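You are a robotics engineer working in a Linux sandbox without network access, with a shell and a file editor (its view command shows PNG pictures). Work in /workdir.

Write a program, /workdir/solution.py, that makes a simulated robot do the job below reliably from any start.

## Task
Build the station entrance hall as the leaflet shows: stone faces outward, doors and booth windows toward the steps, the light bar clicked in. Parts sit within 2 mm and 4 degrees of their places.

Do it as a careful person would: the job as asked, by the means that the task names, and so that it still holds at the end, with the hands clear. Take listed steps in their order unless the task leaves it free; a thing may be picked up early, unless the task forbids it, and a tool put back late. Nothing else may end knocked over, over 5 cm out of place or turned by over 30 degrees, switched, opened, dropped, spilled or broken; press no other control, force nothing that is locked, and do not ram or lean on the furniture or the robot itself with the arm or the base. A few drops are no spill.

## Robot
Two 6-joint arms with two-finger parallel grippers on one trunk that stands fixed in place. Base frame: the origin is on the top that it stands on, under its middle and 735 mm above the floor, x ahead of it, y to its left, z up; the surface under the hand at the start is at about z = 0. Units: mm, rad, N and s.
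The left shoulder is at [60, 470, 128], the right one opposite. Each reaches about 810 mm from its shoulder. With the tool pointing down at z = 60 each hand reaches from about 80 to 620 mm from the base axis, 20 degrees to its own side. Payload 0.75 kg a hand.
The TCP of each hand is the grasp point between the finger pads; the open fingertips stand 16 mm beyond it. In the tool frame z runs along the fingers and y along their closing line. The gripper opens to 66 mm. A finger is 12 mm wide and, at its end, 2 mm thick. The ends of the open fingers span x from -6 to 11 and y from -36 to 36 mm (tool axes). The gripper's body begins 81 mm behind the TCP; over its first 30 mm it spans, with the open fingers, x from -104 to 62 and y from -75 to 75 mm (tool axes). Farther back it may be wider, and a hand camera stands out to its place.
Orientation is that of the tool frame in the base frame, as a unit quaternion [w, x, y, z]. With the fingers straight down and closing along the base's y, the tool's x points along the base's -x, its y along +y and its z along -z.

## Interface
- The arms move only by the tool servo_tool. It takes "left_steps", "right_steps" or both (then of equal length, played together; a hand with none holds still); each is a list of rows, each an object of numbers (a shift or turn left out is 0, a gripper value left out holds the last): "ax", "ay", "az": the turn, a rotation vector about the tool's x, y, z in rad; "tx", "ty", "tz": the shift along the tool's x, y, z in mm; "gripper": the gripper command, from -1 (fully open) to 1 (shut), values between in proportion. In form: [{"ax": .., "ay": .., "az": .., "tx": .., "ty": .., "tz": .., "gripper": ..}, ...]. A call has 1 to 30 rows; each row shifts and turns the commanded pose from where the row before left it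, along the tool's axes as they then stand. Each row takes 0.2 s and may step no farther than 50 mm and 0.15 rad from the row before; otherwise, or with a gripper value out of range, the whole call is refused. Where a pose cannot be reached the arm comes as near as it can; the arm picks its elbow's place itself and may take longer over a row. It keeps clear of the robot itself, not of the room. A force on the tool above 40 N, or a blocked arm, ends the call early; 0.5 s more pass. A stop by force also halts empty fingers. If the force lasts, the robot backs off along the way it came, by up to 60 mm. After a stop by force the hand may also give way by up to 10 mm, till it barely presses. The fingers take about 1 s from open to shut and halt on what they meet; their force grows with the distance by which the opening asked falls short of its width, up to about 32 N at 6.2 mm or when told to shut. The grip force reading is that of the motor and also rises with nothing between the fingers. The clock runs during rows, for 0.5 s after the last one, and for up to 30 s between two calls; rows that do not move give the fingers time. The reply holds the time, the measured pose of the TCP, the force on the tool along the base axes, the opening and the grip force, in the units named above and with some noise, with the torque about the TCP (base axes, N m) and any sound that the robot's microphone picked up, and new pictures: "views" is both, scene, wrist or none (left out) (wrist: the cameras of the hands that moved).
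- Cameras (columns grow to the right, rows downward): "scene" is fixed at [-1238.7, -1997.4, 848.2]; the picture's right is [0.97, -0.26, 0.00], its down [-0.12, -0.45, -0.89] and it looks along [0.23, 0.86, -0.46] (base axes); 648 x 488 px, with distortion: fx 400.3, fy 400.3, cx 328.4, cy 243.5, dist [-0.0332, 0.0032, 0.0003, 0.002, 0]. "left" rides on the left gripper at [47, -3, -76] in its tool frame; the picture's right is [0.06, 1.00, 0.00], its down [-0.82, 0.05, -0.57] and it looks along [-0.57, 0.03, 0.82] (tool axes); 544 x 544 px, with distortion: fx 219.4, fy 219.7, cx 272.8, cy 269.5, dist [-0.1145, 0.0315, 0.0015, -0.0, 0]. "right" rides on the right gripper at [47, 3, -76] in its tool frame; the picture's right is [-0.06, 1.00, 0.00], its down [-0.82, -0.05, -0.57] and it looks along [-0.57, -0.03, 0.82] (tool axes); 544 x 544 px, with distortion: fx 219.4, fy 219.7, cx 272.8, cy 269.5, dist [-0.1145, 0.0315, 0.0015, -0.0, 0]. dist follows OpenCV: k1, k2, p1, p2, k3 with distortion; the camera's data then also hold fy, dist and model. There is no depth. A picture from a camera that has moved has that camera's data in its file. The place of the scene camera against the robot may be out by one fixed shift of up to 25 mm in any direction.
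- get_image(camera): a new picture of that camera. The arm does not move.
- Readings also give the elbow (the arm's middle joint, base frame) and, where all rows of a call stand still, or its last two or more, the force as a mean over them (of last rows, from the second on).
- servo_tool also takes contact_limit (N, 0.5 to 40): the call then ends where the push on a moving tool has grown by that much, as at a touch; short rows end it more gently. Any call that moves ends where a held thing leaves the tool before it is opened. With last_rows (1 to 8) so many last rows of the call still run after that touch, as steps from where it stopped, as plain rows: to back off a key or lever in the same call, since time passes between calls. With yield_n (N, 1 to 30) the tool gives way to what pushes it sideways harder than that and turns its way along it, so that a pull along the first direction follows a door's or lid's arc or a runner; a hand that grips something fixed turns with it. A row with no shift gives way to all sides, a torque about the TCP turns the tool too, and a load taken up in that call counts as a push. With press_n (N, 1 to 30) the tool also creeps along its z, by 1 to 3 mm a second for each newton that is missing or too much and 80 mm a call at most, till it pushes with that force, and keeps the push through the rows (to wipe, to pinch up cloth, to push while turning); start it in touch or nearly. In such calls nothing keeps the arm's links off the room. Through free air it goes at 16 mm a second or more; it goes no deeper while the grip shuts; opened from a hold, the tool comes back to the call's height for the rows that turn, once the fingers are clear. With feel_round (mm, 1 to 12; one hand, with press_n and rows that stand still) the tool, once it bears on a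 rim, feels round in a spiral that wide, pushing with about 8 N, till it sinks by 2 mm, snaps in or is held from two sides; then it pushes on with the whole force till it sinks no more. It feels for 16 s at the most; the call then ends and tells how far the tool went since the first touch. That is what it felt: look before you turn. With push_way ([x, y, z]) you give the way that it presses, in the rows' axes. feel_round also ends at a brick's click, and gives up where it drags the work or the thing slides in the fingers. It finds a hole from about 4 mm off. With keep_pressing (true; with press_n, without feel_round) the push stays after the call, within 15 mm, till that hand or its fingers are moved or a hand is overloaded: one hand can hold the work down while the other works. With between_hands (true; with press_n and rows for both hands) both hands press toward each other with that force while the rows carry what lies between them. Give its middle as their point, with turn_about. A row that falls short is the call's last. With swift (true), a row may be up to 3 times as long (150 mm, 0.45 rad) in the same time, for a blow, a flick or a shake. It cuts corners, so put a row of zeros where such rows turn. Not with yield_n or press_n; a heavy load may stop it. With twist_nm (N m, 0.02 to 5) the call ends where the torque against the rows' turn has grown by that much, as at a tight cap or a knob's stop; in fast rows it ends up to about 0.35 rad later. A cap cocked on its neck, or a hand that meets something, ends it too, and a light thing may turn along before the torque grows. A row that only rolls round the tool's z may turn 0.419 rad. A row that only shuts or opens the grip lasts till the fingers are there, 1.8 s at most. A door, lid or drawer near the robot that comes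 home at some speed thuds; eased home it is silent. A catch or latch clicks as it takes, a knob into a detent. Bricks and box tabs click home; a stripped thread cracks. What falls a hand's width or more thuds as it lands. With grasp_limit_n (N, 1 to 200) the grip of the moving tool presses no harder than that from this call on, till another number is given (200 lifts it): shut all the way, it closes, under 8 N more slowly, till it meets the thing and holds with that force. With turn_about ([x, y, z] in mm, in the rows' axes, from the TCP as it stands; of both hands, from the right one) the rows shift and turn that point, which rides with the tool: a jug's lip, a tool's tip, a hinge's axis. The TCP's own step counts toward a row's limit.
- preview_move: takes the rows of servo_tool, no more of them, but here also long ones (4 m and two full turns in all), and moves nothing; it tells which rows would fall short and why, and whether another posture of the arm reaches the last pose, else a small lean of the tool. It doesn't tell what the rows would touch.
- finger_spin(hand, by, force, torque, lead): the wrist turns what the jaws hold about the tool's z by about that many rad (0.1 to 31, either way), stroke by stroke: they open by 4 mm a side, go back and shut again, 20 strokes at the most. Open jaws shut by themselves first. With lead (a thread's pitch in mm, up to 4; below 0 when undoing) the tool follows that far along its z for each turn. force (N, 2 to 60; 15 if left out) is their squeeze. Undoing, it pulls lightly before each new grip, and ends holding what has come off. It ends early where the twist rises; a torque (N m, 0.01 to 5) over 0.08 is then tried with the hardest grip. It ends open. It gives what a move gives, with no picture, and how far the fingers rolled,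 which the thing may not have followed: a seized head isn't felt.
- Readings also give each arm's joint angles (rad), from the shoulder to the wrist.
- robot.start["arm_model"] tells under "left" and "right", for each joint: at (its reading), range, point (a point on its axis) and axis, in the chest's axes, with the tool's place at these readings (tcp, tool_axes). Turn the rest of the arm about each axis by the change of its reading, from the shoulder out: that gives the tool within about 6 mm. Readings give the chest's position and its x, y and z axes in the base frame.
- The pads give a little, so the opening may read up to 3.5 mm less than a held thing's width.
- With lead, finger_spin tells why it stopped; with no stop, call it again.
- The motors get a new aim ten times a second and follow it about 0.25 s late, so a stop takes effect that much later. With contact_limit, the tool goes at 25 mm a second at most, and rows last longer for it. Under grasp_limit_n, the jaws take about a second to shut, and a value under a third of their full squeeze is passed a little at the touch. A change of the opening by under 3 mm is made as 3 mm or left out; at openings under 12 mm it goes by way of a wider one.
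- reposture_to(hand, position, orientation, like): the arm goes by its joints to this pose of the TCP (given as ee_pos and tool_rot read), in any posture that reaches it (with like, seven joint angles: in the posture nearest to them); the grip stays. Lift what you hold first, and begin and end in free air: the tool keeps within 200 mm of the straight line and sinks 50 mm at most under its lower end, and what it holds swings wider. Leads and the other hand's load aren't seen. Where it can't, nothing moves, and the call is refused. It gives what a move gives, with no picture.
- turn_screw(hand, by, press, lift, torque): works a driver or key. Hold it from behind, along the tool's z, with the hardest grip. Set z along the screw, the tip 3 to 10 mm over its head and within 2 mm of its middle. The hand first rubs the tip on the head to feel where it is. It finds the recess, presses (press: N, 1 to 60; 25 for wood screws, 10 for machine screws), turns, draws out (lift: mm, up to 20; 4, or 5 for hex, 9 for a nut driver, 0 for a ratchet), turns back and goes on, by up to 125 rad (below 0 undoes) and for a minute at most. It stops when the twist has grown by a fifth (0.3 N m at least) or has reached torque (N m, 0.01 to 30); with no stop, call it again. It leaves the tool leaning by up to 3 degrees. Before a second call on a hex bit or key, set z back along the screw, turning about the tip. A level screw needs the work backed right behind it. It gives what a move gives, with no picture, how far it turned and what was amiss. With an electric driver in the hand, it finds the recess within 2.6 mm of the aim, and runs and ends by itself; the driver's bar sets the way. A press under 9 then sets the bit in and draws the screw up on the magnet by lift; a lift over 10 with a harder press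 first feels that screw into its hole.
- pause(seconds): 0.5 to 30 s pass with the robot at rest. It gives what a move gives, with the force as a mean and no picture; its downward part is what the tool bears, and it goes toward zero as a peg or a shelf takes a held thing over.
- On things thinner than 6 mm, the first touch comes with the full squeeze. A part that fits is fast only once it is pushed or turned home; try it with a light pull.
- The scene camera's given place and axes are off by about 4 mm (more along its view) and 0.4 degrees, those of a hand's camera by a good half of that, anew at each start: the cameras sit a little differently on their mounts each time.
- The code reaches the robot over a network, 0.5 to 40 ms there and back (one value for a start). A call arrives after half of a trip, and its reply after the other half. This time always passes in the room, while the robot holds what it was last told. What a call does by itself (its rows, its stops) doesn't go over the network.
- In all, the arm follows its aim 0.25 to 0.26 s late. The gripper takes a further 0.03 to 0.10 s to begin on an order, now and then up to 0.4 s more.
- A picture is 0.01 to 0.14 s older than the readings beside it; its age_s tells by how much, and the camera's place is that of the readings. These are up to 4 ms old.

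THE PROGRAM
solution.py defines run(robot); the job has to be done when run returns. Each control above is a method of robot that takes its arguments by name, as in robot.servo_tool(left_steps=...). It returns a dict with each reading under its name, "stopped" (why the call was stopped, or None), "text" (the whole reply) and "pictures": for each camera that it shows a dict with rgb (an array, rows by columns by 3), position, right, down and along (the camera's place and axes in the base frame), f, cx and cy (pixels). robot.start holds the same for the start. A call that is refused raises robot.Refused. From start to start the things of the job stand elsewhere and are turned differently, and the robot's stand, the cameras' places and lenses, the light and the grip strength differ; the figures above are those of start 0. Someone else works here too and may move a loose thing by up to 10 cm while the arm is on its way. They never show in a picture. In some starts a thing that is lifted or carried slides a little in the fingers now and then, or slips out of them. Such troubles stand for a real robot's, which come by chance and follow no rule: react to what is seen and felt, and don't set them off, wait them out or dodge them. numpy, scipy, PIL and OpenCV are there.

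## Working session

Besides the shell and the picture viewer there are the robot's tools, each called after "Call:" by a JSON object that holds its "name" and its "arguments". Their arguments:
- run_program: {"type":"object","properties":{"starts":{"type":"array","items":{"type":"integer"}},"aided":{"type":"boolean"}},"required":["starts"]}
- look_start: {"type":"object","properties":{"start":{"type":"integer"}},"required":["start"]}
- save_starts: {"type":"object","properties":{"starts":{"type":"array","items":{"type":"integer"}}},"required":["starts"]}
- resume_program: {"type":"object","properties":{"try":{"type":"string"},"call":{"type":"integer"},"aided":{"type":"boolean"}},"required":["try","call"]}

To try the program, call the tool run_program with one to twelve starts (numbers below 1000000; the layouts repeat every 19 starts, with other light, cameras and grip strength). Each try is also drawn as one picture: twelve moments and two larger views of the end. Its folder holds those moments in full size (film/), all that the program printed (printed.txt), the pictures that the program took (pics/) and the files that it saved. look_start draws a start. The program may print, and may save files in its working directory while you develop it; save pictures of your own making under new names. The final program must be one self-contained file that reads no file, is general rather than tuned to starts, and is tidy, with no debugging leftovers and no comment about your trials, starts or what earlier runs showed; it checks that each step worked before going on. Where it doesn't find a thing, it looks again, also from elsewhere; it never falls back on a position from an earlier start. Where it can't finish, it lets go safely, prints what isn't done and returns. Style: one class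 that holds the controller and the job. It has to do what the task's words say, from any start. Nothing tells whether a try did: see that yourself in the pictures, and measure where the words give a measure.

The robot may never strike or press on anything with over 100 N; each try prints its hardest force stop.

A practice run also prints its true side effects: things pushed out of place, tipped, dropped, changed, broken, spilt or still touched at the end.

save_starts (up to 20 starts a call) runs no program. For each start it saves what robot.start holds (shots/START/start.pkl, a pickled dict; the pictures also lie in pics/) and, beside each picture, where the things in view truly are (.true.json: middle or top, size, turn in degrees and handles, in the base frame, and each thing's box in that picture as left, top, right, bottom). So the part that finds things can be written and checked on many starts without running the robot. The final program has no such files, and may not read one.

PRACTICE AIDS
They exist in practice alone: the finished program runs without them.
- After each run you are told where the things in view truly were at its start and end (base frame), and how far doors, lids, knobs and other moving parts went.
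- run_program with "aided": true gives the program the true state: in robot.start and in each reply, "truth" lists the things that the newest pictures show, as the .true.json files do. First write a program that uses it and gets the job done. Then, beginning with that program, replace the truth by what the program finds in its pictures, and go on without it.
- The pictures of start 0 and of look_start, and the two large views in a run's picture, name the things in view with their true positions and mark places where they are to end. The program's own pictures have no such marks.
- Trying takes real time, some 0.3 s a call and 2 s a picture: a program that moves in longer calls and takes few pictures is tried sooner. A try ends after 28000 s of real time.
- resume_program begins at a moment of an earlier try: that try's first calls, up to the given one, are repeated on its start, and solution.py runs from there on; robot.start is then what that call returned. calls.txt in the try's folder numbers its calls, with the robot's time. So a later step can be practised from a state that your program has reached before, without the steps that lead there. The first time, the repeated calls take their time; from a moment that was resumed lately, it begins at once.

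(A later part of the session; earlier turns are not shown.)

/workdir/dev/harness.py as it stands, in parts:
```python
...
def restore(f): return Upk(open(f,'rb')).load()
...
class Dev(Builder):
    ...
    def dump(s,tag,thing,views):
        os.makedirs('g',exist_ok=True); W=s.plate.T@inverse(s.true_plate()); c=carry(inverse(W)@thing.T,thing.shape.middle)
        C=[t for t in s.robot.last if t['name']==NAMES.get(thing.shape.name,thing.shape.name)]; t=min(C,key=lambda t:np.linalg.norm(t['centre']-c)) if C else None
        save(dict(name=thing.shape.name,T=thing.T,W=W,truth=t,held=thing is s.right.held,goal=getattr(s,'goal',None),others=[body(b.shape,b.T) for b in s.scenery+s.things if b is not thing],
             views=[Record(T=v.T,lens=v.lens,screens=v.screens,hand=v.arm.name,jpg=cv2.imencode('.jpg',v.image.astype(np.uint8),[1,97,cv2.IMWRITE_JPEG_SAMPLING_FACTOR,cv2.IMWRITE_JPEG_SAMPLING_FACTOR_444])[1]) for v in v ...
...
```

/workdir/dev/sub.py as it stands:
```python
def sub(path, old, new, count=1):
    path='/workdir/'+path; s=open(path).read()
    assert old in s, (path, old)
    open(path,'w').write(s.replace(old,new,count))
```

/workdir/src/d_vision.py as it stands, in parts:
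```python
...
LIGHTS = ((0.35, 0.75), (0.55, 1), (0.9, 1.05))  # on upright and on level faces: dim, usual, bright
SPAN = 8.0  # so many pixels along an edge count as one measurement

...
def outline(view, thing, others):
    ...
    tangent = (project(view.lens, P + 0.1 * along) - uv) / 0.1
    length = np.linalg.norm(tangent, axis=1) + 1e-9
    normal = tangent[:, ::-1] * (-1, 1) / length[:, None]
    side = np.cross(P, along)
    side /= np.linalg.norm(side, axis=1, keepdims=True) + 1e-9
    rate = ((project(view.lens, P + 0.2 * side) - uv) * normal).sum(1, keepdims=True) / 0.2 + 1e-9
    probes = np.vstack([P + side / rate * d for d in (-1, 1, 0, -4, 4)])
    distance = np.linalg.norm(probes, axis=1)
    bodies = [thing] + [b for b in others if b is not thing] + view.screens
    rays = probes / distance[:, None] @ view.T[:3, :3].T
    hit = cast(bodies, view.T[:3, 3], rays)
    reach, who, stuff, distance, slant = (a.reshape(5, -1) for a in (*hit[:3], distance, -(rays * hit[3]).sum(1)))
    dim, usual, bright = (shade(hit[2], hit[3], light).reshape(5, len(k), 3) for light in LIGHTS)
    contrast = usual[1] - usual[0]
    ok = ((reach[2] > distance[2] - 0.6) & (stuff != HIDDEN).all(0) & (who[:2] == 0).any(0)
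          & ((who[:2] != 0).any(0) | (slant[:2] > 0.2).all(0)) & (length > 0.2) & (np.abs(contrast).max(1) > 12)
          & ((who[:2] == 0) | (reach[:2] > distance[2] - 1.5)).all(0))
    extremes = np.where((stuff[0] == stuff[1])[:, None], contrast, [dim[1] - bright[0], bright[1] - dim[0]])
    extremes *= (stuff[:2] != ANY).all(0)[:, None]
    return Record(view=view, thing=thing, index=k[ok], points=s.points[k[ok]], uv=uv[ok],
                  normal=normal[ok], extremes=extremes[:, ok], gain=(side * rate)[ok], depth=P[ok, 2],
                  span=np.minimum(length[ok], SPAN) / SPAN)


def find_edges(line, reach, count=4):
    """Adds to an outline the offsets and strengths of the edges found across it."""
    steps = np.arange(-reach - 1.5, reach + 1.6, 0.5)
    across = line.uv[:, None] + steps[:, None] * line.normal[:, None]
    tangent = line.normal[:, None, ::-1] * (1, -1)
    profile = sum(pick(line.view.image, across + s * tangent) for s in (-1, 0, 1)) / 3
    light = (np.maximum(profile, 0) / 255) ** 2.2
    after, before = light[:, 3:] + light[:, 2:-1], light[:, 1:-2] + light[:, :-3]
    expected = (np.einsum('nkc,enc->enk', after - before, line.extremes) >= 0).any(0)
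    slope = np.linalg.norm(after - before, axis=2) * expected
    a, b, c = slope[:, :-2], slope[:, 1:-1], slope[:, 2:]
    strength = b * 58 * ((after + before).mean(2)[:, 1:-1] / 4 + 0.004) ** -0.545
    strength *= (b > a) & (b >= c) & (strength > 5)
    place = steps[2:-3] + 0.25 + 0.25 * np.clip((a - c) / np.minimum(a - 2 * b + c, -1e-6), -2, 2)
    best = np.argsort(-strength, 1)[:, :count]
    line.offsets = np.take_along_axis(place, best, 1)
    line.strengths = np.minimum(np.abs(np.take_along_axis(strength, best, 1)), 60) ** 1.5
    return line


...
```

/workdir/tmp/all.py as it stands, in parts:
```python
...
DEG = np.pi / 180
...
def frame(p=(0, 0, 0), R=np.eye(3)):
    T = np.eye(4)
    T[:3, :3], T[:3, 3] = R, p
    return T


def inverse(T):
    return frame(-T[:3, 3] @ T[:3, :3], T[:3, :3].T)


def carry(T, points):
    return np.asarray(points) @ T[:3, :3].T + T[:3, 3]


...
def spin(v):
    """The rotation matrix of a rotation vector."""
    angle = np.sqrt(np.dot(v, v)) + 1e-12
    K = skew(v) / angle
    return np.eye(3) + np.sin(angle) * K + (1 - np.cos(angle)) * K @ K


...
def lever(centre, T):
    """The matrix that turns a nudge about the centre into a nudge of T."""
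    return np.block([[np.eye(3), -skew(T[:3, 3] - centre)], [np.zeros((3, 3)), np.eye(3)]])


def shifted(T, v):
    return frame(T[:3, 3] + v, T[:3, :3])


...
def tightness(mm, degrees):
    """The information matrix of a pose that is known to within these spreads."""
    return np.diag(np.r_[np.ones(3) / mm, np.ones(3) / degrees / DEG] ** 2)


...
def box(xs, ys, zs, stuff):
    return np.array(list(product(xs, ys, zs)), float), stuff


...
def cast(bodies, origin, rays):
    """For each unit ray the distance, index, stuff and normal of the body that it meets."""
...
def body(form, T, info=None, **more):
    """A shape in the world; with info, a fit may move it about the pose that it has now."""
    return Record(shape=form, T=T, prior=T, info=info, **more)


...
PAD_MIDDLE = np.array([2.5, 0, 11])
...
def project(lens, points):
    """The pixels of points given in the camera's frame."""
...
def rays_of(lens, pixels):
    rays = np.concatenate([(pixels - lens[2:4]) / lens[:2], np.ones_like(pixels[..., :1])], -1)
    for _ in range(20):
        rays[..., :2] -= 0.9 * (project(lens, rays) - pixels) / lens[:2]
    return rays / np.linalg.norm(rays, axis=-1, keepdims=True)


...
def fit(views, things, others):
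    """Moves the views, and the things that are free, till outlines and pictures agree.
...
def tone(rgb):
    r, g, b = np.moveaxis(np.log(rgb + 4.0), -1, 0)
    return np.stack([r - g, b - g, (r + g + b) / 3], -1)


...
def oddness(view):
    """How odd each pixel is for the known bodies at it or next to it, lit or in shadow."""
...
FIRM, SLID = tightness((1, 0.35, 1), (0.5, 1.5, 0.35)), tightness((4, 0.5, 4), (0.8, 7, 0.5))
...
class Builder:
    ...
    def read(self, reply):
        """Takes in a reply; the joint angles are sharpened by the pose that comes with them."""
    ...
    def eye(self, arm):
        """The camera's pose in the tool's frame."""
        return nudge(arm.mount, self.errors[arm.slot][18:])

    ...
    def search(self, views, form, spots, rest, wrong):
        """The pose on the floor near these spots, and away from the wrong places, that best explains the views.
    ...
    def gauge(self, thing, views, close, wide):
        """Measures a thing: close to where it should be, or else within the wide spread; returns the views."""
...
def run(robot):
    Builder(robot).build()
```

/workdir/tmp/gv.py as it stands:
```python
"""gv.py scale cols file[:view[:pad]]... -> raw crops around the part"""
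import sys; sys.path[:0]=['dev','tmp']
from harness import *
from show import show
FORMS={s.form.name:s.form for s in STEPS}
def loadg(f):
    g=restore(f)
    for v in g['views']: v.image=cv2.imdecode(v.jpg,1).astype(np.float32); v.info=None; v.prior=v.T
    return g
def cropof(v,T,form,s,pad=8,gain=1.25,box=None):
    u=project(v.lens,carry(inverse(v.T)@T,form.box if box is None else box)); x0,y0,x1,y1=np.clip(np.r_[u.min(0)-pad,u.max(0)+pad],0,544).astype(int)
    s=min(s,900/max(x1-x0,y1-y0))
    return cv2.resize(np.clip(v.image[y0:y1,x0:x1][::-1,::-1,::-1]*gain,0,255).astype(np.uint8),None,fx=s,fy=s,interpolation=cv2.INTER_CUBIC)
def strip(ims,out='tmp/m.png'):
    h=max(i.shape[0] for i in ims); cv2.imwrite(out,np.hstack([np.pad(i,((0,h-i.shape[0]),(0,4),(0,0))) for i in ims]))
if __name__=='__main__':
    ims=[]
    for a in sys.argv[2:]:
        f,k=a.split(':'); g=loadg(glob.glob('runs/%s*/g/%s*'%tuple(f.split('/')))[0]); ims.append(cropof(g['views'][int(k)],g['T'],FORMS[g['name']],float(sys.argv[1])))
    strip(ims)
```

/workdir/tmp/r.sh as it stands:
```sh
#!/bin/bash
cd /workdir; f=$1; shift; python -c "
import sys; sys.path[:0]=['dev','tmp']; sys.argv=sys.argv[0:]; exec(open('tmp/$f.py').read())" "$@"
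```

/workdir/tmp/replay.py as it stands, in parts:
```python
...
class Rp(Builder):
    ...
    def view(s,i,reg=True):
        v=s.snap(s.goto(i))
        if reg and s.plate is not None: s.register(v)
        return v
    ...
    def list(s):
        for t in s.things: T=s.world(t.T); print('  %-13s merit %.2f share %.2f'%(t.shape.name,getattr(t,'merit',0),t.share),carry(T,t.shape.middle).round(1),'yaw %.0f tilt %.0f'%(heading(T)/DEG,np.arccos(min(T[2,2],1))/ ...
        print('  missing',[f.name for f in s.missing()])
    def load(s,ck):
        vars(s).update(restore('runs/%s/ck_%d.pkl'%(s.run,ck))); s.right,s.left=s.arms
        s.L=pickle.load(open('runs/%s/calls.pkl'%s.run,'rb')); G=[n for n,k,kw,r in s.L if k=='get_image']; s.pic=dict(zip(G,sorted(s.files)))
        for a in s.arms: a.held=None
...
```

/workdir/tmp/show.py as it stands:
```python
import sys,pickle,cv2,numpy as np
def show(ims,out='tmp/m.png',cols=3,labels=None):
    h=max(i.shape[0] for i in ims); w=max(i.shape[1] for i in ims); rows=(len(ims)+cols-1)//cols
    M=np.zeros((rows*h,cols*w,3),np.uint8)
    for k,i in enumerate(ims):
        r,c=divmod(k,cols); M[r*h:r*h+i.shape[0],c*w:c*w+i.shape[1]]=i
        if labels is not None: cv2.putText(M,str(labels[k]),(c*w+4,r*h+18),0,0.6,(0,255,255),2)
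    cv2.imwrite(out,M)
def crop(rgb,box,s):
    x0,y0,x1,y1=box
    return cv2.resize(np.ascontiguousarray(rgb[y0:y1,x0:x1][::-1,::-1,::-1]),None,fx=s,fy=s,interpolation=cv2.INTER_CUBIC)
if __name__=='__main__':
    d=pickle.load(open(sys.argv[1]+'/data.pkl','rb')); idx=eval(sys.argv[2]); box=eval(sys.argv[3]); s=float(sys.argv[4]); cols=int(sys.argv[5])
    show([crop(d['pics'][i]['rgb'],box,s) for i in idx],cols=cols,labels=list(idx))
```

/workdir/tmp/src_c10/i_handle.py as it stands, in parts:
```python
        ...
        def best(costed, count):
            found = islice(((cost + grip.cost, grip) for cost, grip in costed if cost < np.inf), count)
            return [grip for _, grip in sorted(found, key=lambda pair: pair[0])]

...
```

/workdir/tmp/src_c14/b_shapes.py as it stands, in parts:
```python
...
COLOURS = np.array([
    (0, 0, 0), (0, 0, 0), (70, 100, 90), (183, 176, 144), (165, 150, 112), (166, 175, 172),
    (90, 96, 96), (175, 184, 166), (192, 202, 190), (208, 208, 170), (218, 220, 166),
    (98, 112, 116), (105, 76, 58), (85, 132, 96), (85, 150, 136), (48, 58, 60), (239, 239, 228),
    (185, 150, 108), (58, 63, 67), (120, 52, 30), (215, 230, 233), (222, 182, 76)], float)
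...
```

```bash
cd /workdir; cat > tmp/t3.py <<'E'
import glob,re,numpy as np,os,collections,pickle
rows=[]
for d in sorted(glob.glob('runs/04[135]_start*')):
    Ls=open(d+'/log.txt').read().split('\n'); name=None; phase=None
    for i,l in enumerate(Ls):
        if ' take ' in l: name=re.search(r'take \w+ (.*) point',l)[1]; phase='set'
        if 'watch from' in l: phase='first'
        if ' press ' in l: phase='press'
        if 'VERIFY' in l: phase='verify'
        if 'gauge n' in l:
            H=re.findall(r'(\*?)([\d.]+)/(-?[\d.]+)\(([\d.]+)\)',l); win=[h[0] for h in H].index('*')
            m=re.search(r'at \((.*?)\) yaw .* truth \[(.*?)\]',Ls[i+1])
            if m:
                e=np.array(m[1].split(),float)-np.array(m[2].split(),float)
                rows.append((d[5:],int(l.split()[0][1:]),name,phase,win,np.linalg.norm(e),e.round(1),' '.join('%s%s/%s(%s)'%h for h in H)))
            phase={'first':'hover','press':'after','after':'hover'}.get(phase,phase)
G=collections.defaultdict(list)
for r in rows: G[r[2],r[3]].append(r)
for k in sorted(G):
    e=np.array([r[5] for r in G[k]]); w=np.array([r[4] for r in G[k]])
    if k[1] not in('verify',): print('%-14s %-6s n %3d med %.1f >2: %2d >3: %2d  alt wins %2d (bad %d)'%(*k,len(e),np.median(e),(e>2).sum(),(e>3).sum(),(w>0).sum(),((w>0)&(e>2.5)).sum()))
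for r in rows:
    if r[5]>3 and r[3]!='set' and r[2] in('column','bench'): print(*r[:4],r[6],r[7])
pickle.dump(rows,open('tmp/grows.pkl','wb'))
E
python tmp/t3.py
```

```text
bench          after  n  65 med 0.8 >2:  5 >3:  5  alt wins  3 (bad 2)
bench          first  n  60 med 0.7 >2:  2 >3:  1  alt wins  1 (bad 1)
bench          hover  n  86 med 1.1 >2: 17 >3: 14  alt wins  5 (bad 1)
bench          press  n  65 med 1.2 >2: 17 >3:  7  alt wins  3 (bad 3)
bench          set    n  13 med 1.3 >2:  1 >3:  0  alt wins  1 (bad 0)
booth          after  n  29 med 0.6 >2:  0 >3:  0  alt wins  0 (bad 0)
booth          first  n  30 med 0.8 >2:  1 >3:  0  alt wins  3 (bad 0)
booth          hover  n  49 med 1.2 >2: 10 >3:  0  alt wins  1 (bad 0)
booth          press  n  29 med 0.7 >2:  0 >3:  0  alt wins  0 (bad 0)
booth          set    n   5 med 1.2 >2:  0 >3:  0  alt wins  0 (bad 0)
ceiling frame  after  n  33 med 0.7 >2:  0 >3:  0  alt wins  0 (bad 0)
ceiling frame  first  n  29 med 0.6 >2:  0 >3:  0  alt wins  0 (bad 0)
ceiling frame  hover  n  77 med 0.7 >2:  0 >3:  0  alt wins  0 (bad 0)
ceiling frame  press  n  33 med 0.7 >2:  0 >3:  0  alt wins  0 (bad 0)
column         after  n 175 med 0.5 >2:  1 >3:  1  alt wins  1 (bad 1)
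column         first  n 175 med 0.8 >2:  6 >3:  1  alt wins 22 (bad 1)
column         hover  n 253 med 0.8 >2:  4 >3:  1  alt wins 21 (bad 1)
column         press  n 175 med 0.9 >2:  8 >3:  1  alt wins  8 (bad 1)
column         set    n   4 med 2.2 >2:  3 >3:  0  alt wins  0 (bad 0)
dome           after  n  25 med 0.6 >2:  0 >3:  0  alt wins  0 (bad 0)
dome           first  n  25 med 0.9 >2:  0 >3:  0  alt wins  0 (bad 0)
dome           hover  n  25 med 1.0 >2:  0 >3:  0  alt wins  1 (bad 0)
dome           press  n  25 med 1.0 >2:  0 >3:  0  alt wins  0 (bad 0)
dome           set    n   4 med 1.9 >2:  2 >3:  0  alt wins  0 (bad 0)
door wall      after  n  30 med 0.7 >2:  0 >3:  0  alt wins  0 (bad 0)
door wall      first  n  29 med 1.0 >2:  1 >3:  0  alt wins  1 (bad 0)
door wall      hover  n  50 med 1.0 >2:  5 >3:  0  alt wins  0 (bad 0)
door wall      press  n  30 med 0.9 >2:  1 >3:  0  alt wins  0 (bad 0)
light bar      after  n  22 med 1.0 >2:  0 >3:  0  alt wins  0 (bad 0)
light bar      first  n  21 med 0.9 >2:  0 >3:  0  alt wins  0 (bad 0)
light bar      hover  n  32 med 1.1 >2:  0 >3:  0  alt wins  0 (bad 0)
light bar      press  n  21 med 1.0 >2:  0 >3:  0  alt wins  0 (bad 0)
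light bar      set    n   2 med 1.6 >2:  1 >3:  0  alt wins  0 (bad 0)
roof           after  n  37 med 0.9 >2:  7 >3:  0  alt wins  8 (bad 3)
roof           first  n  46 med 0.9 >2:  0 >3:  0  alt wins  2 (bad 0)
roof           hover  n  98 med 0.9 >2:  3 >3:  0  alt wins  6 (bad 1)
roof           press  n  37 med 0.8 >2:  7 >3:  1  alt wins  7 (bad 2)
side wall      after  n  58 med 0.6 >2:  0 >3:  0  alt wins  0 (bad 0)
side wall      first  n  59 med 0.7 >2:  3 >3:  2  alt wins  5 (bad 3)
side wall      hover  n  94 med 0.8 >2:  1 >3:  0  alt wins  2 (bad 0)
side wall      press  n  58 med 0.8 >2:  2 >3:  0  alt wins  1 (bad 0)
side wall      set    n   1 med 1.5 >2:  0 >3:  0  alt wins  0 (bad 0)
turret         after  n  29 med 0.9 >2:  1 >3:  0  alt wins  0 (bad 0)
turret         first  n  29 med 0.8 >2:  0 >3:  0  alt wins  3 (bad 0)
turret         hover  n  67 med 0.9 >2:  0 >3:  0  alt wins  0 (bad 0)
turret         press  n  29 med 0.9 >2:  0 >3:  0  alt wins  1 (bad 0)
turret         set    n  15 med 1.3 >2:  1 >3:  0  alt wins  0 (bad 0)
window wall    after  n  30 med 1.1 >2:  0 >3:  0  alt wins  0 (bad 0)
window wall    first  n  29 med 1.0 >2:  0 >3:  0  alt wins  3 (bad 0)
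window wall    hover  n  33 med 1.0 >2:  0 >3:  0  alt wins  0 (bad 0)
window wall    press  n  30 med 0.9 >2:  0 >3:  0  alt wins  0 (bad 0)
window wall    set    n   2 med 1.6 >2:  0 >3:  0  alt wins  0 (bad 0)
041_start62 586 column hover [0.1 2.2 2.8] 0.69/3.1(0.7) 0.71/3.1(5.1) *0.69/3.8(4.8)
041_start71 187 bench first [-1.4 -0.3 -2.9] *0.55/2.8(1.0) 0.54/2.8(1.0) 0.37/2.6(3.8)
041_start71 191 bench hover [-1.  -0.1 -3. ] *0.54/2.8(0.3) 0.47/2.6(4.1) 0.45/2.9(4.1)
043_start80 171 bench hover [ 1.  -0.2 -4.9] 0.71/1.5(0.8) 0.76/1.5(4.8) *0.75/1.9(5.6)
043_start80 177 bench press [ 0.6  0.1 -4.4] *0.69/1.5(0.8) 0.74/1.3(6.1) 0.62/1.8(1.8)
043_start84 206 bench press [2.3 0.2 6.4] 0.59/2.5(1.9) *0.71/2.0(7.2) 0.38/2.5(3.0)
043_start84 210 bench after [0.2 0.7 5.9] *0.76/2.4(1.2) 0.77/2.3(2.2) 0.62/2.8(9.1)
043_start84 223 bench press [1.2 0.1 3.4] 0.61/2.0(1.4) *0.74/2.4(7.4) 0.60/2.0(1.5)
043_start84 227 bench after [1.6 1.  2.5] *0.60/1.9(0.7) 0.58/1.9(1.4) 0.57/2.4(9.8) 0.60/2.4(10.0)
043_start86 474 column press [-0.3  0.7 -9.5] 0.57/3.1(0.7) 0.57/3.2(1.1) *0.55/3.8(10.2) 0.52/3.9(10.5)
045_start103 184 bench press [0.5 0.  3.4] *0.77/2.4(2.2) 0.82/1.8(6.6) 0.62/2.7(5.1)
045_start103 188 bench after [0.3 0.6 3.9] 0.75/2.4(1.1) *0.81/2.4(0.9) 0.72/2.7(8.0)
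045_start103 197 bench hover [0.6 0.8 2.9] *0.69/2.7(1.1) 0.71/2.8(3.0) 0.70/3.0(8.8) 0.70/3.0(8.6)
045_start103 204 bench press [1.1 1.1 4.3] *0.75/2.2(2.1) 0.80/1.9(5.0) 0.54/2.8(20.9)
045_start103 208 bench after [0.9 0.8 4.1] *0.77/2.3(0.6) 0.81/2.3(0.6) 0.51/2.8(10.6)
045_start103 218 bench hover [1.2 1.2 4.7] *0.72/2.9(0.6) 0.70/2.6(2.4) 0.57/3.1(5.7)
045_start103 225 bench hover [0.8 0.7 4.7] *0.80/2.3(0.9) 0.80/2.3(1.0) 0.35/2.9(9.0)
045_start103 233 bench hover [0.3 0.7 3.6] *0.62/2.4(0.6) 0.65/2.3(1.7) 0.34/3.0(9.9)
045_start103 241 bench hover [1.2 1.3 4.6] *0.70/2.5(0.4) 0.71/2.4(1.4) 0.44/3.2(14.0)
045_start103 249 bench hover [0.9 0.6 4. ] *0.70/2.3(0.8) 0.71/2.4(1.4) 0.48/2.6(10.2)
045_start103 258 bench hover [0.8 1.1 3. ] *0.62/2.2(0.5) 0.63/2.3(2.6) 0.28/2.7(11.4)
045_start103 266 bench hover [0.7 1.2 2.9] *0.75/2.2(0.5) 0.73/2.2(0.9) 0.29/2.6(10.2)
045_start103 281 bench press [1.2 0.9 3.8] *0.75/1.8(2.2) 0.78/1.6(4.7) 0.22/2.0(10.4)
045_start103 285 bench after [1.3 0.3 4.1] 0.65/1.7(1.1) *0.72/2.1(0.8) 0.33/2.4(8.2)
045_start103 293 bench hover [0.3 0.8 3.4] *0.70/2.4(0.3) 0.71/2.4(0.2) 0.72/2.6(9.0) 0.64/2.6(8.8)
045_start103 302 bench hover [0.5 0.5 4. ] *0.71/2.3(0.3) 0.69/2.2(1.4) 0.68/2.1(10.0)
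045_start103 309 bench hover [1.2 0.3 5. ] *0.69/1.9(0.9) 0.74/1.8(1.8) 0.48/2.3(12.1) 0.26/2.3(10.6)
045_start103 324 bench hover [-0.6 -0.1  3.1] *0.88/1.5(2.2) 0.90/1.5(3.7)
045_start109 133 bench press [-1.5 -0.5 -2.7] *0.57/3.0(0.8) 0.49/2.8(1.6) 0.49/3.1(2.1)
045_start92 527 column first [-0.1 -0.3  7.4] *0.54/1.6(1.7) 0.52/1.5(3.7) 0.58/1.8(6.8)
045_start92 567 column after [-13.1  44.4 -10.4] 0.32/-1.2(1.3) 0.34/-1.0(2.6) *0.32/0.9(27.3)
```

```bash
cd /workdir; cp -r src tmp/src_c15; cat > tmp/gb.py <<'E'
"""gauge benchmark: cases from dumps"""
from gv import *
class GB(Builder):
    def __init__(s): s.random=np.random.default_rng(1)
def case(f):
    g=loadg(f); form=FORMS[g['name']]; V=g['views']
    for v,in zip(V):
        v.image=v.image.astype(np.uint8); v.info=tightness(.3,.06); v.arm=Record(name=v.hand)
    tool=V[0].screens[0].T; g['tool']=tool; g['form']=form
    if g['truth']: g['c']=carry(g['W'],np.array(g['truth']['centre'],float))
    return g
def priors(g,T):
    tool=g['tool']; pads=lever(carry(tool,PAD_MIDDLE),T)@np.kron(np.eye(2),tool[:3,:3]); v=g['views'][0]
    cam=lever(v.T[:3,3],T); cam=cam@np.linalg.inv(v.info)@cam.T
    return [np.linalg.inv(pads@np.linalg.inv(i)@pads.T+cam) for i in (FIRM,SLID)]
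def slid(g,T,x,z,a):
    P=g['tool']@frame(PAD_MIDDLE); return P@frame((x,0,z),spin(Y*a*DEG))@inverse(P)@T
def run_gauge(g,T,*more):
    b=GB(); b.scenery=g['others']; t=body(g['form'],T); b.things=[t]; V=[Record(**vars(v)) for v in g['views']]
    V=b.gauge(t,V,*priors(g,T),*more); return t,b.trials,V
E
cat > tmp/t2.py <<'E'
from gb import *
rows=pickle.load(open('tmp/grows.pkl','rb')); rng=np.random.default_rng(0); S=[]
for r in rows:
    if r[3] not in('first','hover','press'): continue
    p={'column':.17,'bench':.3}.get(r[2],.07)
    if r[5]>2 and r[2] in('column','bench') or r[5]>2.6 or (r[4]>0 and r[2]=='column' and rng.random()<.5) or rng.random()<p:
        f=glob.glob('runs/%s/g/%04d_gauge*'%(r[0],r[1]))
        if f:
            g=restore(f[0])
            if len(g['views'])==2 and g['held']: S.append((f[0],r[2],r[3]))
import collections; print(len(S),collections.Counter(s[1] for s in S)); pickle.dump(S,open('tmp/gcases.pkl','wb'))
import cProfile,pstats
g=case(S[10][0]); cProfile.run('t,tr,V=run_gauge(g,g["T"])','tmp/prof'); pstats.Stats('tmp/prof').sort_stats('cumtime').print_stats(12)
E
bash tmp/r.sh t2 | tail -25
```

```text
303 Counter({'column': 131, 'bench': 89, 'side wall': 20, 'roof': 17, 'door wall': 12, 'window wall': 7, 'ceiling frame': 7, 'booth': 7, 'turret': 5, 'dome': 4, 'light bar': 4})
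Sun Jan  3 01:39:30 2027    tmp/prof

         49000 function calls (48934 primitive calls) in 0.738 seconds

   Ordered by: cumulative time
   List reduced from 255 to 12 due to restriction <12>

   ncalls  tottime  percall  cumtime  percall filename:lineno(function)
        1    0.000    0.000    0.738    0.738 {built-in method builtins.exec}
        1    0.000    0.000    0.738    0.738 <string>:1(<module>)
        1    0.000    0.000    0.738    0.738 /workdir/tmp/gb.py:18(run_gauge)
        1    0.000    0.000    0.738    0.738 /workdir/tmp/all.py:1669(gauge)
        2    0.013    0.007    0.602    0.301 /workdir/tmp/all.py:715(digest)
       16    0.178    0.011    0.552    0.034 /workdir/tmp/all.py:261(cast)
        2    0.002    0.001    0.517    0.258 /workdir/tmp/all.py:730(paint)
     2335    0.300    0.000    0.300    0.000 {method 'reduce' of 'numpy.ufunc' objects}
      966    0.001    0.000    0.159    0.000 {method 'min' of 'numpy.ndarray' objects}
      572    0.000    0.000    0.139    0.000 {method 'max' of 'numpy.ndarray' objects}
```

```bash
cd /workdir; cat > tmp/gbr.py <<'E'
"""gbr TAG K N [names]: part K of N of the gauge benchmark"""
from gb import *
tag,K,N=sys.argv[1],int(sys.argv[2]),int(sys.argv[3]); names=sys.argv[4:]
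S=pickle.load(open('tmp/gcases.pkl','rb')); out=[]
REF=pickle.load(open('tmp/gref.pkl','rb')) if os.path.exists('tmp/gref.pkl') else {}
for i,(f,name,phase) in enumerate(S):
    if i%N!=K or (names and name.split()[0] not in names): continue
    g=case(f); form=g['form']; rng=np.random.default_rng(i); ref=REF.get(f)
    for kind in ('nat','ref','slid'):
        if kind!='nat' and ref is None: continue
        T=g['T'] if kind=='nat' else slid(g,ref,*(rng.normal(size=3)*(.4,.4,.3) if kind=='ref' else rng.uniform(-1,1,3)*(3,7,6)))
        t,(tries,q),V=run_gauge(g,T)
        out.append(Record(f=f,name=name,phase=phase,kind=kind,T=t.T,prior=T,share=t.share,e=carry(t.T,form.middle)-g['c'],foot=None if ref is None else np.abs(carry(t.T,form.box[::2])-carry(ref,form.box[::2])).max(),
            tries=[Record(T=x.T,share=x.share,count=x.count,q=qq,win=x.views is V,e=np.linalg.norm(carry(x.T,form.middle)-g['c']),more=getattr(x,'more',None)) for x,qq in zip(tries,q)]))
pickle.dump(out,open('tmp/gb_%s_%d.pkl'%(tag,K),'wb'))
E
cat > tmp/gbs.py <<'E'
import sys,glob,pickle,numpy as np,collections
def load(tag): return sum([pickle.load(open(f,'rb')) for f in sorted(glob.glob('/workdir/tmp/gb_%s_?.pkl'%tag))],[])
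if __name__=='__main__':
  for tag in sys.argv[1:]:
    G=collections.defaultdict(list); print('==',tag)
    for r in load(tag): G[r.name if r.name in('column','bench') else 'wall' if 'wall' in r.name else 'other',r.kind].append(r)
    for k in sorted(G):
        e=np.array([np.linalg.norm(r.e) for r in G[k]]); ft=np.array([r.foot or 0 for r in G[k]]); sh=np.array([r.share for r in G[k]]); av=np.array([min(t.e for t in r.tries) for r in G[k]])
        print('%-7s %-5s n %3d med %.2f >2: %2d >3: %2d | foot med %.2f >2: %2d >3.5: %2d | best avail >2: %2d | share %.2f min %.2f'%(*k,len(e),np.median(e),(e>2).sum(),(e>3).sum(),np.median(ft),(ft>2).sum(),(ft>3.5).sum(),(av>2).sum(),np.median(sh),sh.min()),'bias',np.median([r.e for r in G[k]],0).round(1))
E
cat > tmp/gb.sh <<'E'
#!/bin/bash
cd /workdir; t=$1; shift; rm -f tmp/gb_${t}_?.pkl; bash tmp/r.sh gbr $t 0 2 "$@" & sleep 1; bash tmp/r.sh gbr $t 1 2 "$@"; wait; python tmp/gbs.py $t
E
rm -f tmp/gref.pkl; time bash tmp/gb.sh base
```

```text
== base
bench   nat   n  89 med 1.43 >2: 33 >3: 21 | foot med 0.00 >2:  0 >3.5:  0 | best avail >2: 20 | share 0.63 min 0.44 bias [-0.1  0.1 -0.1]
column  nat   n 131 med 0.98 >2: 16 >3:  4 | foot med 0.00 >2:  0 >3.5:  0 | best avail >2: 12 | share 0.57 min 0.42 bias [-0.1  0.3  0.3]
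other   nat   n  44 med 1.07 >2:  6 >3:  1 | foot med 0.00 >2:  0 >3.5:  0 | best avail >2:  4 | share 0.79 min 0.51 bias [0.2 0.5 0.4]
wall    nat   n  39 med 1.02 >2:  4 >3:  0 | foot med 0.00 >2:  0 >3.5:  0 | best avail >2:  4 | share 0.74 min 0.64 bias [0.1 0.5 0.3]
real	2m15.810s
user	4m21.218s
sys	0m5.150s
```

```bash
cd /workdir; cat > tmp/t2.py <<'E'
from gb import *
import gbs
REF={}; bad=0
for r in gbs.load('base'):
    g=case(r.f); form=g['form']; best=None
    for t in r.tries:
        T=shifted(t.T,g['c']-carry(t.T,form.middle)); L=np.linalg.inv(lever(g['c'],T))
        info=L.T@tightness(.35,50)@L+priors(g,T)[1]*np.r_[1,1,1,1,1,1]
        b=body(form,T,info); V=[Record(**vars(v)) for v in g['views']]; fit(V,[b],g['others'])
        tilt=np.arccos(min(b.T[2,2],1))/DEG; m=b.share-.03*abs(tilt-g['truth']['tilt'])-.05*np.linalg.norm(carry(b.T,form.middle)-g['c'])
        if best is None or m>best[0]: best=m,b
    b=best[1]; e=np.linalg.norm(carry(b.T,form.middle)-g['c'])
    if e<1.5: REF[r.f]=b.T
    else: bad+=1; print(r.f,round(e,1))
pickle.dump(REF,open('tmp/gref.pkl','wb')); print(len(REF),bad)
E
time bash tmp/r.sh t2 | tail -22; time bash tmp/gb.sh base
```

```text
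runs/041_start58/g/0925_gauge_roof.pkl 1.6
runs/041_start58/g/0835_gauge_roof.pkl 1.8
301 2
== base
bench   nat   n  89 med 1.43 >2: 33 >3: 21 | foot med 1.18 >2: 26 >3.5: 15 | best avail >2: 20 | share 0.63 min 0.44 bias [-0.1  0.1 -0.1]
bench   ref   n  89 med 0.81 >2:  6 >3:  2 | foot med 0.57 >2:  6 >3.5:  2 | best avail >2:  4 | share 0.63 min 0.44 bias [-0.1  0.   0.1]
bench   slid  n  89 med 1.67 >2: 42 >3: 29 | foot med 1.76 >2: 39 >3.5: 23 | best avail >2: 26 | share 0.60 min 0.28 bias [ 0.1  0.  -0.6]
column  nat   n 131 med 0.98 >2: 16 >3:  4 | foot med 0.76 >2: 16 >3.5:  4 | best avail >2: 12 | share 0.57 min 0.42 bias [-0.1  0.3  0.3]
column  ref   n 131 med 0.70 >2:  1 >3:  1 | foot med 0.50 >2:  3 >3.5:  1 | best avail >2:  0 | share 0.57 min 0.41 bias [-0.   0.2  0.2]
column  slid  n 131 med 1.59 >2: 51 >3: 37 | foot med 1.67 >2: 55 >3.5: 37 | best avail >2: 31 | share 0.55 min 0.36 bias [-0.1  0.3  0.1]
other   nat   n  44 med 1.07 >2:  6 >3:  1 | foot med 0.46 >2:  4 >3.5:  1 | best avail >2:  4 | share 0.79 min 0.51 bias [0.2 0.5 0.4]
other   ref   n  42 med 0.84 >2:  1 >3:  0 | foot med 0.31 >2:  0 >3.5:  0 | best avail >2:  1 | share 0.79 min 0.55 bias [0.2 0.3 0.4]
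other   slid  n  42 med 1.02 >2:  1 >3:  0 | foot med 0.52 >2:  1 >3.5:  0 | best avail >2:  1 | share 0.78 min 0.51 bias [0.3 0.3 0.3]
wall    nat   n  39 med 1.02 >2:  4 >3:  0 | foot med 0.59 >2:  3 >3.5:  0 | best avail >2:  4 | share 0.74 min 0.64 bias [0.1 0.5 0.3]
wall    ref   n  39 med 0.71 >2:  0 >3:  0 | foot med 0.41 >2:  0 >3.5:  0 | best avail >2:  0 | share 0.74 min 0.62 bias [-0.   0.2  0.4]
wall    slid  n  39 med 1.07 >2:  4 >3:  0 | foot med 0.95 >2:  7 >3.5:  4 | best avail >2:  0 | share 0.71 min 0.60 bias [0.  0.3 0.3]
real	1m7.599s
user	1m6.156s
sys	0m1.423s

real	7m18.974s
user	14m7.810s
sys	0m10.784s
```

```bash
cd /workdir
cat >> tmp/gb.py <<'E'
def pane(g,T,size=320,lines=None,gain=1.3,V=None,whole=None):
    form=g['form']
    if lines is None:
        b=body(form,T,tightness(.01,.01)); V=[Record(**dict(vars(v),info=None)) for v in g['views']]; lines=fit(V,[b],g['others'])
    out=[]
    for v in V:
        u=project(v.lens,carry(inverse(v.T)@T,form.box)); c=(u.max(0)+u.min(0))/2; h=np.ptp(u,axis=0).max()/2+8; s=size/2/h
        im=cv2.warpAffine(np.clip(v.image[...,::-1]*gain,0,255).astype(np.uint8),np.array([[-s,0,size/2+s*c[0]],[0,-s,size/2+s*c[1]]]),(size,size),flags=cv2.INTER_CUBIC)
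        for l in lines:
            if l.view.image is v.image:
                for p,w in zip(size/2-s*(project(v.lens,carry(inverse(v.T)@l.thing.T,l.points))-c),l.weight): cv2.circle(im,(int(p[0]),int(p[1])),1,(0,255,0) if w>.4 else (0,0,255),-1)
        out.append(im)
    return out
def sheet(ims,cols=4):
    ims=list(ims); ims+=[ims[0]*0]*(-len(ims)%cols); cv2.imwrite('tmp/m.png',np.vstack([np.hstack(ims[k:k+cols]) for k in range(0,len(ims),cols)]))
E
cat > tmp/t2.py <<'E'
from gb import *
import gbs
REF=pickle.load(open('tmp/gref.pkl','rb')); R=[r for r in gbs.load(sys.argv[1]) if r.name==sys.argv[2] and r.kind==sys.argv[3]]
R.sort(key=lambda r:-np.linalg.norm(r.e)); ims=[]; seen=set()
for r in R:
    k=r.f.split('/')[1]
    if k in seen or len(ims)>=12: continue
    seen.add(k); g=case(r.f); print(r.f,r.phase,r.e.round(1),' '.join('%s%.2f/%d/%.1f(%.1f)'%('*'*t.win,t.share,t.count,t.q,t.e) for t in r.tries)); ims+=pane(g,REF[r.f])
sheet(ims)
E
bash tmp/r.sh t2 base bench ref
```

```text
runs/045_start93/g/0167_gauge_bench.pkl press [1.8 0.  6.8] 0.66/32/2.6(2.4) *0.80/38/2.1(7.0) 0.53/28/2.7(4.0)
runs/043_start84/g/0206_gauge_bench.pkl press [2.3 0.2 6.6] 0.58/31/2.3(2.5) *0.71/30/1.9(7.0) 0.38/22/2.5(3.6)
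runs/043_start79/g/0155_gauge_bench.pkl press [-2.6  0.1  1. ] *0.63/60/0.8(2.8) 0.64/60/0.7(3.9) 0.35/53/1.2(2.0)
runs/041_start62/g/0120_gauge_bench.pkl press [-1.1  0.2  1.5] *0.59/68/0.8(1.9) 0.60/69/0.7(2.9) 0.54/57/0.8(5.2)
runs/045_start109/g/0133_gauge_bench.pkl press [-0.9 -0.3 -1.4] *0.56/62/2.8(1.7) 0.48/63/2.6(0.5) 0.37/59/3.0(5.2)
runs/045_start103/g/0184_gauge_bench.pkl press [0.1 0.1 1.7] *0.75/21/2.2(1.7) 0.71/30/1.9(2.9) 0.61/31/2.4(2.7)
```

View /workdir/tmp/m.png

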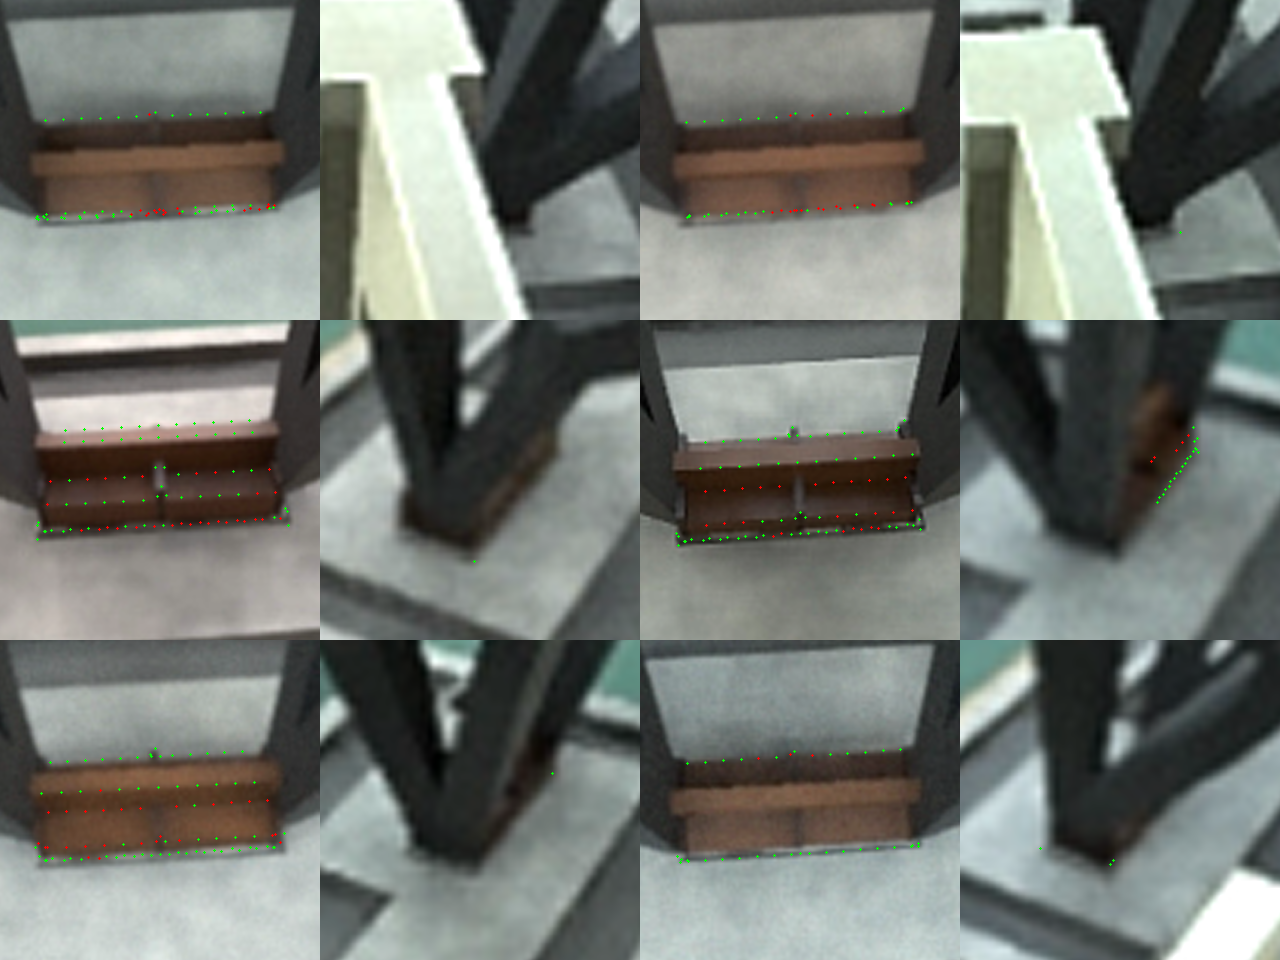

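```bash
cd /workdir; python - <<'E'
import re
s=open('tmp/gb.py').read()
s=s.replace("b=GB(); b.scenery=g['others']; t=body(g['form'],T); b.things=[t]; V=[Record(**vars(v)) for v in g['views']]","b=GB(); b.scenery=g['others']; t=body(g['form'],T); b.things=[t]\n    for v in g['views']: once(v,g['others'])\n    V=[Record(**vars(v)) for v in g['views']]")
s=s.replace("def case(f):","import harness\n_dg=harness.digest\ndef once(v,b):\n    if not hasattr(v,'bins'): _dg(v,b); oddness(v)\nharness.digest=once\ndef case(f):")
open('tmp/gb.py','w').write(s)
E
cat > tmp/t2.py <<'E'
from gb import *
import gbs
REF=pickle.load(open('tmp/gref.pkl','rb')); R=[r for r in gbs.load(sys.argv[1]) if r.name==sys.argv[2] and r.kind==sys.argv[3]]
R.sort(key=lambda r:-np.linalg.norm(r.e)); ims=[]; seen=set()
for r in R:
    k=r.f.split('/')[1]
    if k in seen or len(ims)>=12: continue
    seen.add(k); g=case(r.f); print(r.f,r.phase,r.e.round(1),' '.join('%s%.2f/%d/%.1f(%.1f)'%('*'*t.win,t.share,t.count,t.q,t.e) for t in r.tries)); ims+=pane(g,r.T if len(sys.argv)>4 else REF[r.f])
sheet(ims)
E
cp tmp/t2.py tmp/gw.py
cat > tmp/t2.py <<'E'
from gb import *
S=pickle.load(open('tmp/gcases.pkl','rb')); REF=pickle.load(open('tmp/gref.pkl','rb')); ims=[]; cols=[]
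for f,name,ph in S[::9]:
    g=case(f)
    for v in g['views']:
        once(v,g['others']); m=cv2.erode((v.stuff==HIDDEN).reshape(200,272).astype(np.uint8),np.ones((9,9)))>0; m[150:]=0
        px=v.image[:400:2,::2][m]; cols.append(np.percentile(px,(10,50,90),axis=0))
print(np.median(cols,0))
for f,name,ph in [s for s in S if s[1]=='column'][3::30][:4]+[s for s in S if s[1]=='bench'][3::30][:2]:
    g=case(f); T=REF[f]
    for v,im in zip(g['views'],pane(g,T)):
        u=project(v.lens,carry(inverse(v.T)@T,g['form'].box)); c=(u.max(0)+u.min(0))/2; h=np.ptp(u,axis=0).max()/2+8; s=160/h
        px=c+(160-np.stack(np.meshgrid(np.arange(320),np.arange(320)),-1).reshape(-1,2))/s
        reach,who,stuff,n=cast([body(g['form'],T)]+v.screens,v.T[:3,3],rays_of(v.lens,px)@v.T[:3,:3].T)
        for m,col in ((who>0,(255,128,0)),):
            m=m.reshape(320,320).astype(np.uint8); im[cv2.morphologyEx(m,cv2.MORPH_GRADIENT,np.ones((2,2)))>0]=col
        ims.append(im)
sheet(ims)
E
bash tmp/r.sh t2
```

```text
[[25.   26.   23.5 ]
 [44.   45.25 41.  ]
 [82.   93.5  91.5 ]]
```

View /workdir/tmp/m.png

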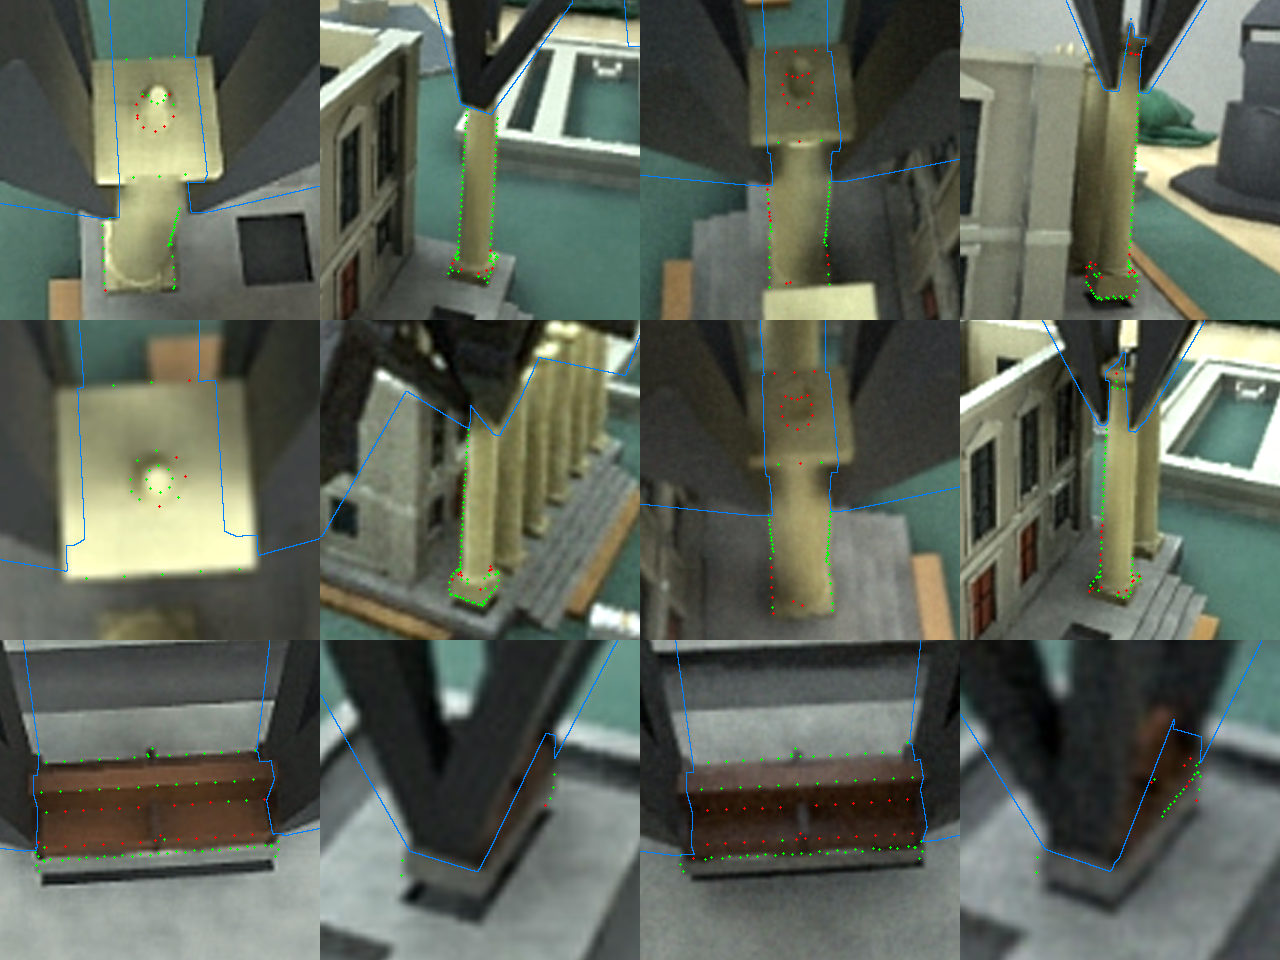

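```bash
cd /workdir; python - <<'E'
import sys; sys.path.insert(0,'dev')
from sub import sub
f='src/d_vision.py'
sub('src/b_shapes.py',"    (0, 0, 0), (0, 0, 0), (70, 100, 90),","    (0, 0, 0), (56, 60, 58), (70, 100, 90),")
sub(f,"""    bodies = [thing] + [b for b in others if b is not thing] + view.screens
    rays = probes / distance[:, None] @ view.T[:3, :3].T
    hit = cast(bodies, view.T[:3, 3], rays)
    reach, who, stuff, distance, slant = (a.reshape(5, -1) for a in (*hit[:3], distance, -(rays * hit[3]).sum(1)))
""","""    rays = probes / distance[:, None] @ view.T[:3, :3].T
    hit = cast([thing] + [b for b in others if b is not thing], view.T[:3, 3], rays)
    veiled = cast(view.screens, view.T[:3, 3], rays)[0] < hit[0]
    hit[2][veiled & (hit[1] != 0)] = HIDDEN
    reach, who, stuff, distance, slant, veiled = (
        a.reshape(5, -1) for a in (*hit[:3], distance, -(rays * hit[3]).sum(1), veiled))
    between = np.abs(carry(inverse(view.screens[0].T) @ view.T, P)[:, 1]) < getattr(view, 'jaws', 0)
""")
sub(f,"& (stuff != HIDDEN).all(0) & (who[:2] == 0).any(0)","& (between | ~veiled.any(0)) & (who[:2] == 0).any(0)")
sub(f,"""    extremes *= (stuff[:2] != ANY).all(0)[:, None]
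""","""    extremes *= (stuff[:2] > HIDDEN).all(0)[:, None]
    hue = np.diff(tone(COLOURS)[stuff[:2], :2], axis=0)[0] * (stuff[:2] != ANY).all(0)[:, None]
""")
sub(f,"extremes=extremes[:, ok], gain","extremes=extremes[:, ok], hue=hue[ok], gain")
sub(f,"""    strength *= (b > a) & (b >= c) & (strength > 5)
""","""    strength *= (b > a) & (b >= c) & (strength > 5)
    hues = tone(np.maximum(profile, 0))[..., :2]
    size = (line.hue ** 2).sum(1, keepdims=True)
    turn = np.einsum('nkc,nc->nk', hues[:, 6:] + hues[:, 5:-1] - hues[:, 1:-5] - hues[:, :-6], line.hue) / 2
    turn = np.pad(turn, ((0, 0), (0, 1)), 'edge')
    strength *= np.where(size > HUE_LEAST ** 2, np.clip((turn / (size + 1e-6) - HUE_LOW) / HUE_RAMP, 0, 1), 1)
""")
sub(f,"SPAN = 8.0 ","HUE_LEAST, HUE_LOW, HUE_RAMP = eval(os.environ.get('HUE', '0.2, 0.1, 0.3'))\nSPAN = 8.0 ")
sub('tmp/gb.py',"g['tool']=tool;","V[0].jaws=np.linalg.norm(V[0].screens[1].T[:3,3]-tool[:3,3])+float(os.environ.get('JAWS',3.5)); g['tool']=tool;")
E
sed -n 55,80p src/d_vision.py
```

```text
        a.reshape(5, -1) for a in (*hit[:3], distance, -(rays * hit[3]).sum(1), veiled))
    between = np.abs(carry(inverse(view.screens[0].T) @ view.T, P)[:, 1]) < getattr(view, 'jaws', 0)
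    dim, usual, bright = (shade(hit[2], hit[3], light).reshape(5, len(k), 3) for light in LIGHTS)
    contrast = usual[1] - usual[0]
    ok = ((reach[2] > distance[2] - 0.6) & (between | ~veiled.any(0)) & (who[:2] == 0).any(0)
          & ((who[:2] != 0).any(0) | (slant[:2] > 0.2).all(0)) & (length > 0.2) & (np.abs(contrast).max(1) > 12)
          & ((who[:2] == 0) | (reach[:2] > distance[2] - 1.5)).all(0))
    extremes = np.where((stuff[0] == stuff[1])[:, None], contrast, [dim[1] - bright[0], bright[1] - dim[0]])
    extremes *= (stuff[:2] > HIDDEN).all(0)[:, None]
    hue = np.diff(tone(COLOURS)[stuff[:2], :2], axis=0)[0] * (stuff[:2] != ANY).all(0)[:, None]
    return Record(view=view, thing=thing, index=k[ok], points=s.points[k[ok]], uv=uv[ok],
                  normal=normal[ok], extremes=extremes[:, ok], hue=hue[ok], gain=(side * rate)[ok], depth=P[ok, 2],
                  span=np.minimum(length[ok], SPAN) / SPAN)


def find_edges(line, reach, count=4):
    """Adds to an outline the offsets and strengths of the edges found across it."""
    steps = np.arange(-reach - 1.5, reach + 1.6, 0.5)
    across = line.uv[:, None] + steps[:, None] * line.normal[:, None]
    tangent = line.normal[:, None, ::-1] * (1, -1)
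    profile = sum(pick(line.view.image, across + s * tangent) for s in (-1, 0, 1)) / 3
    light = (np.maximum(profile, 0) / 255) ** 2.2
    after, before = light[:, 3:] + light[:, 2:-1], light[:, 1:-2] + light[:, :-3]
    expected = (np.einsum('nkc,enc->enk', after - before, line.extremes) >= 0).any(0)
    slope = np.linalg.norm(after - before, axis=2) * expected
    a, b, c = slope[:, :-2], slope[:, 1:-1], slope[:, 2:]
```

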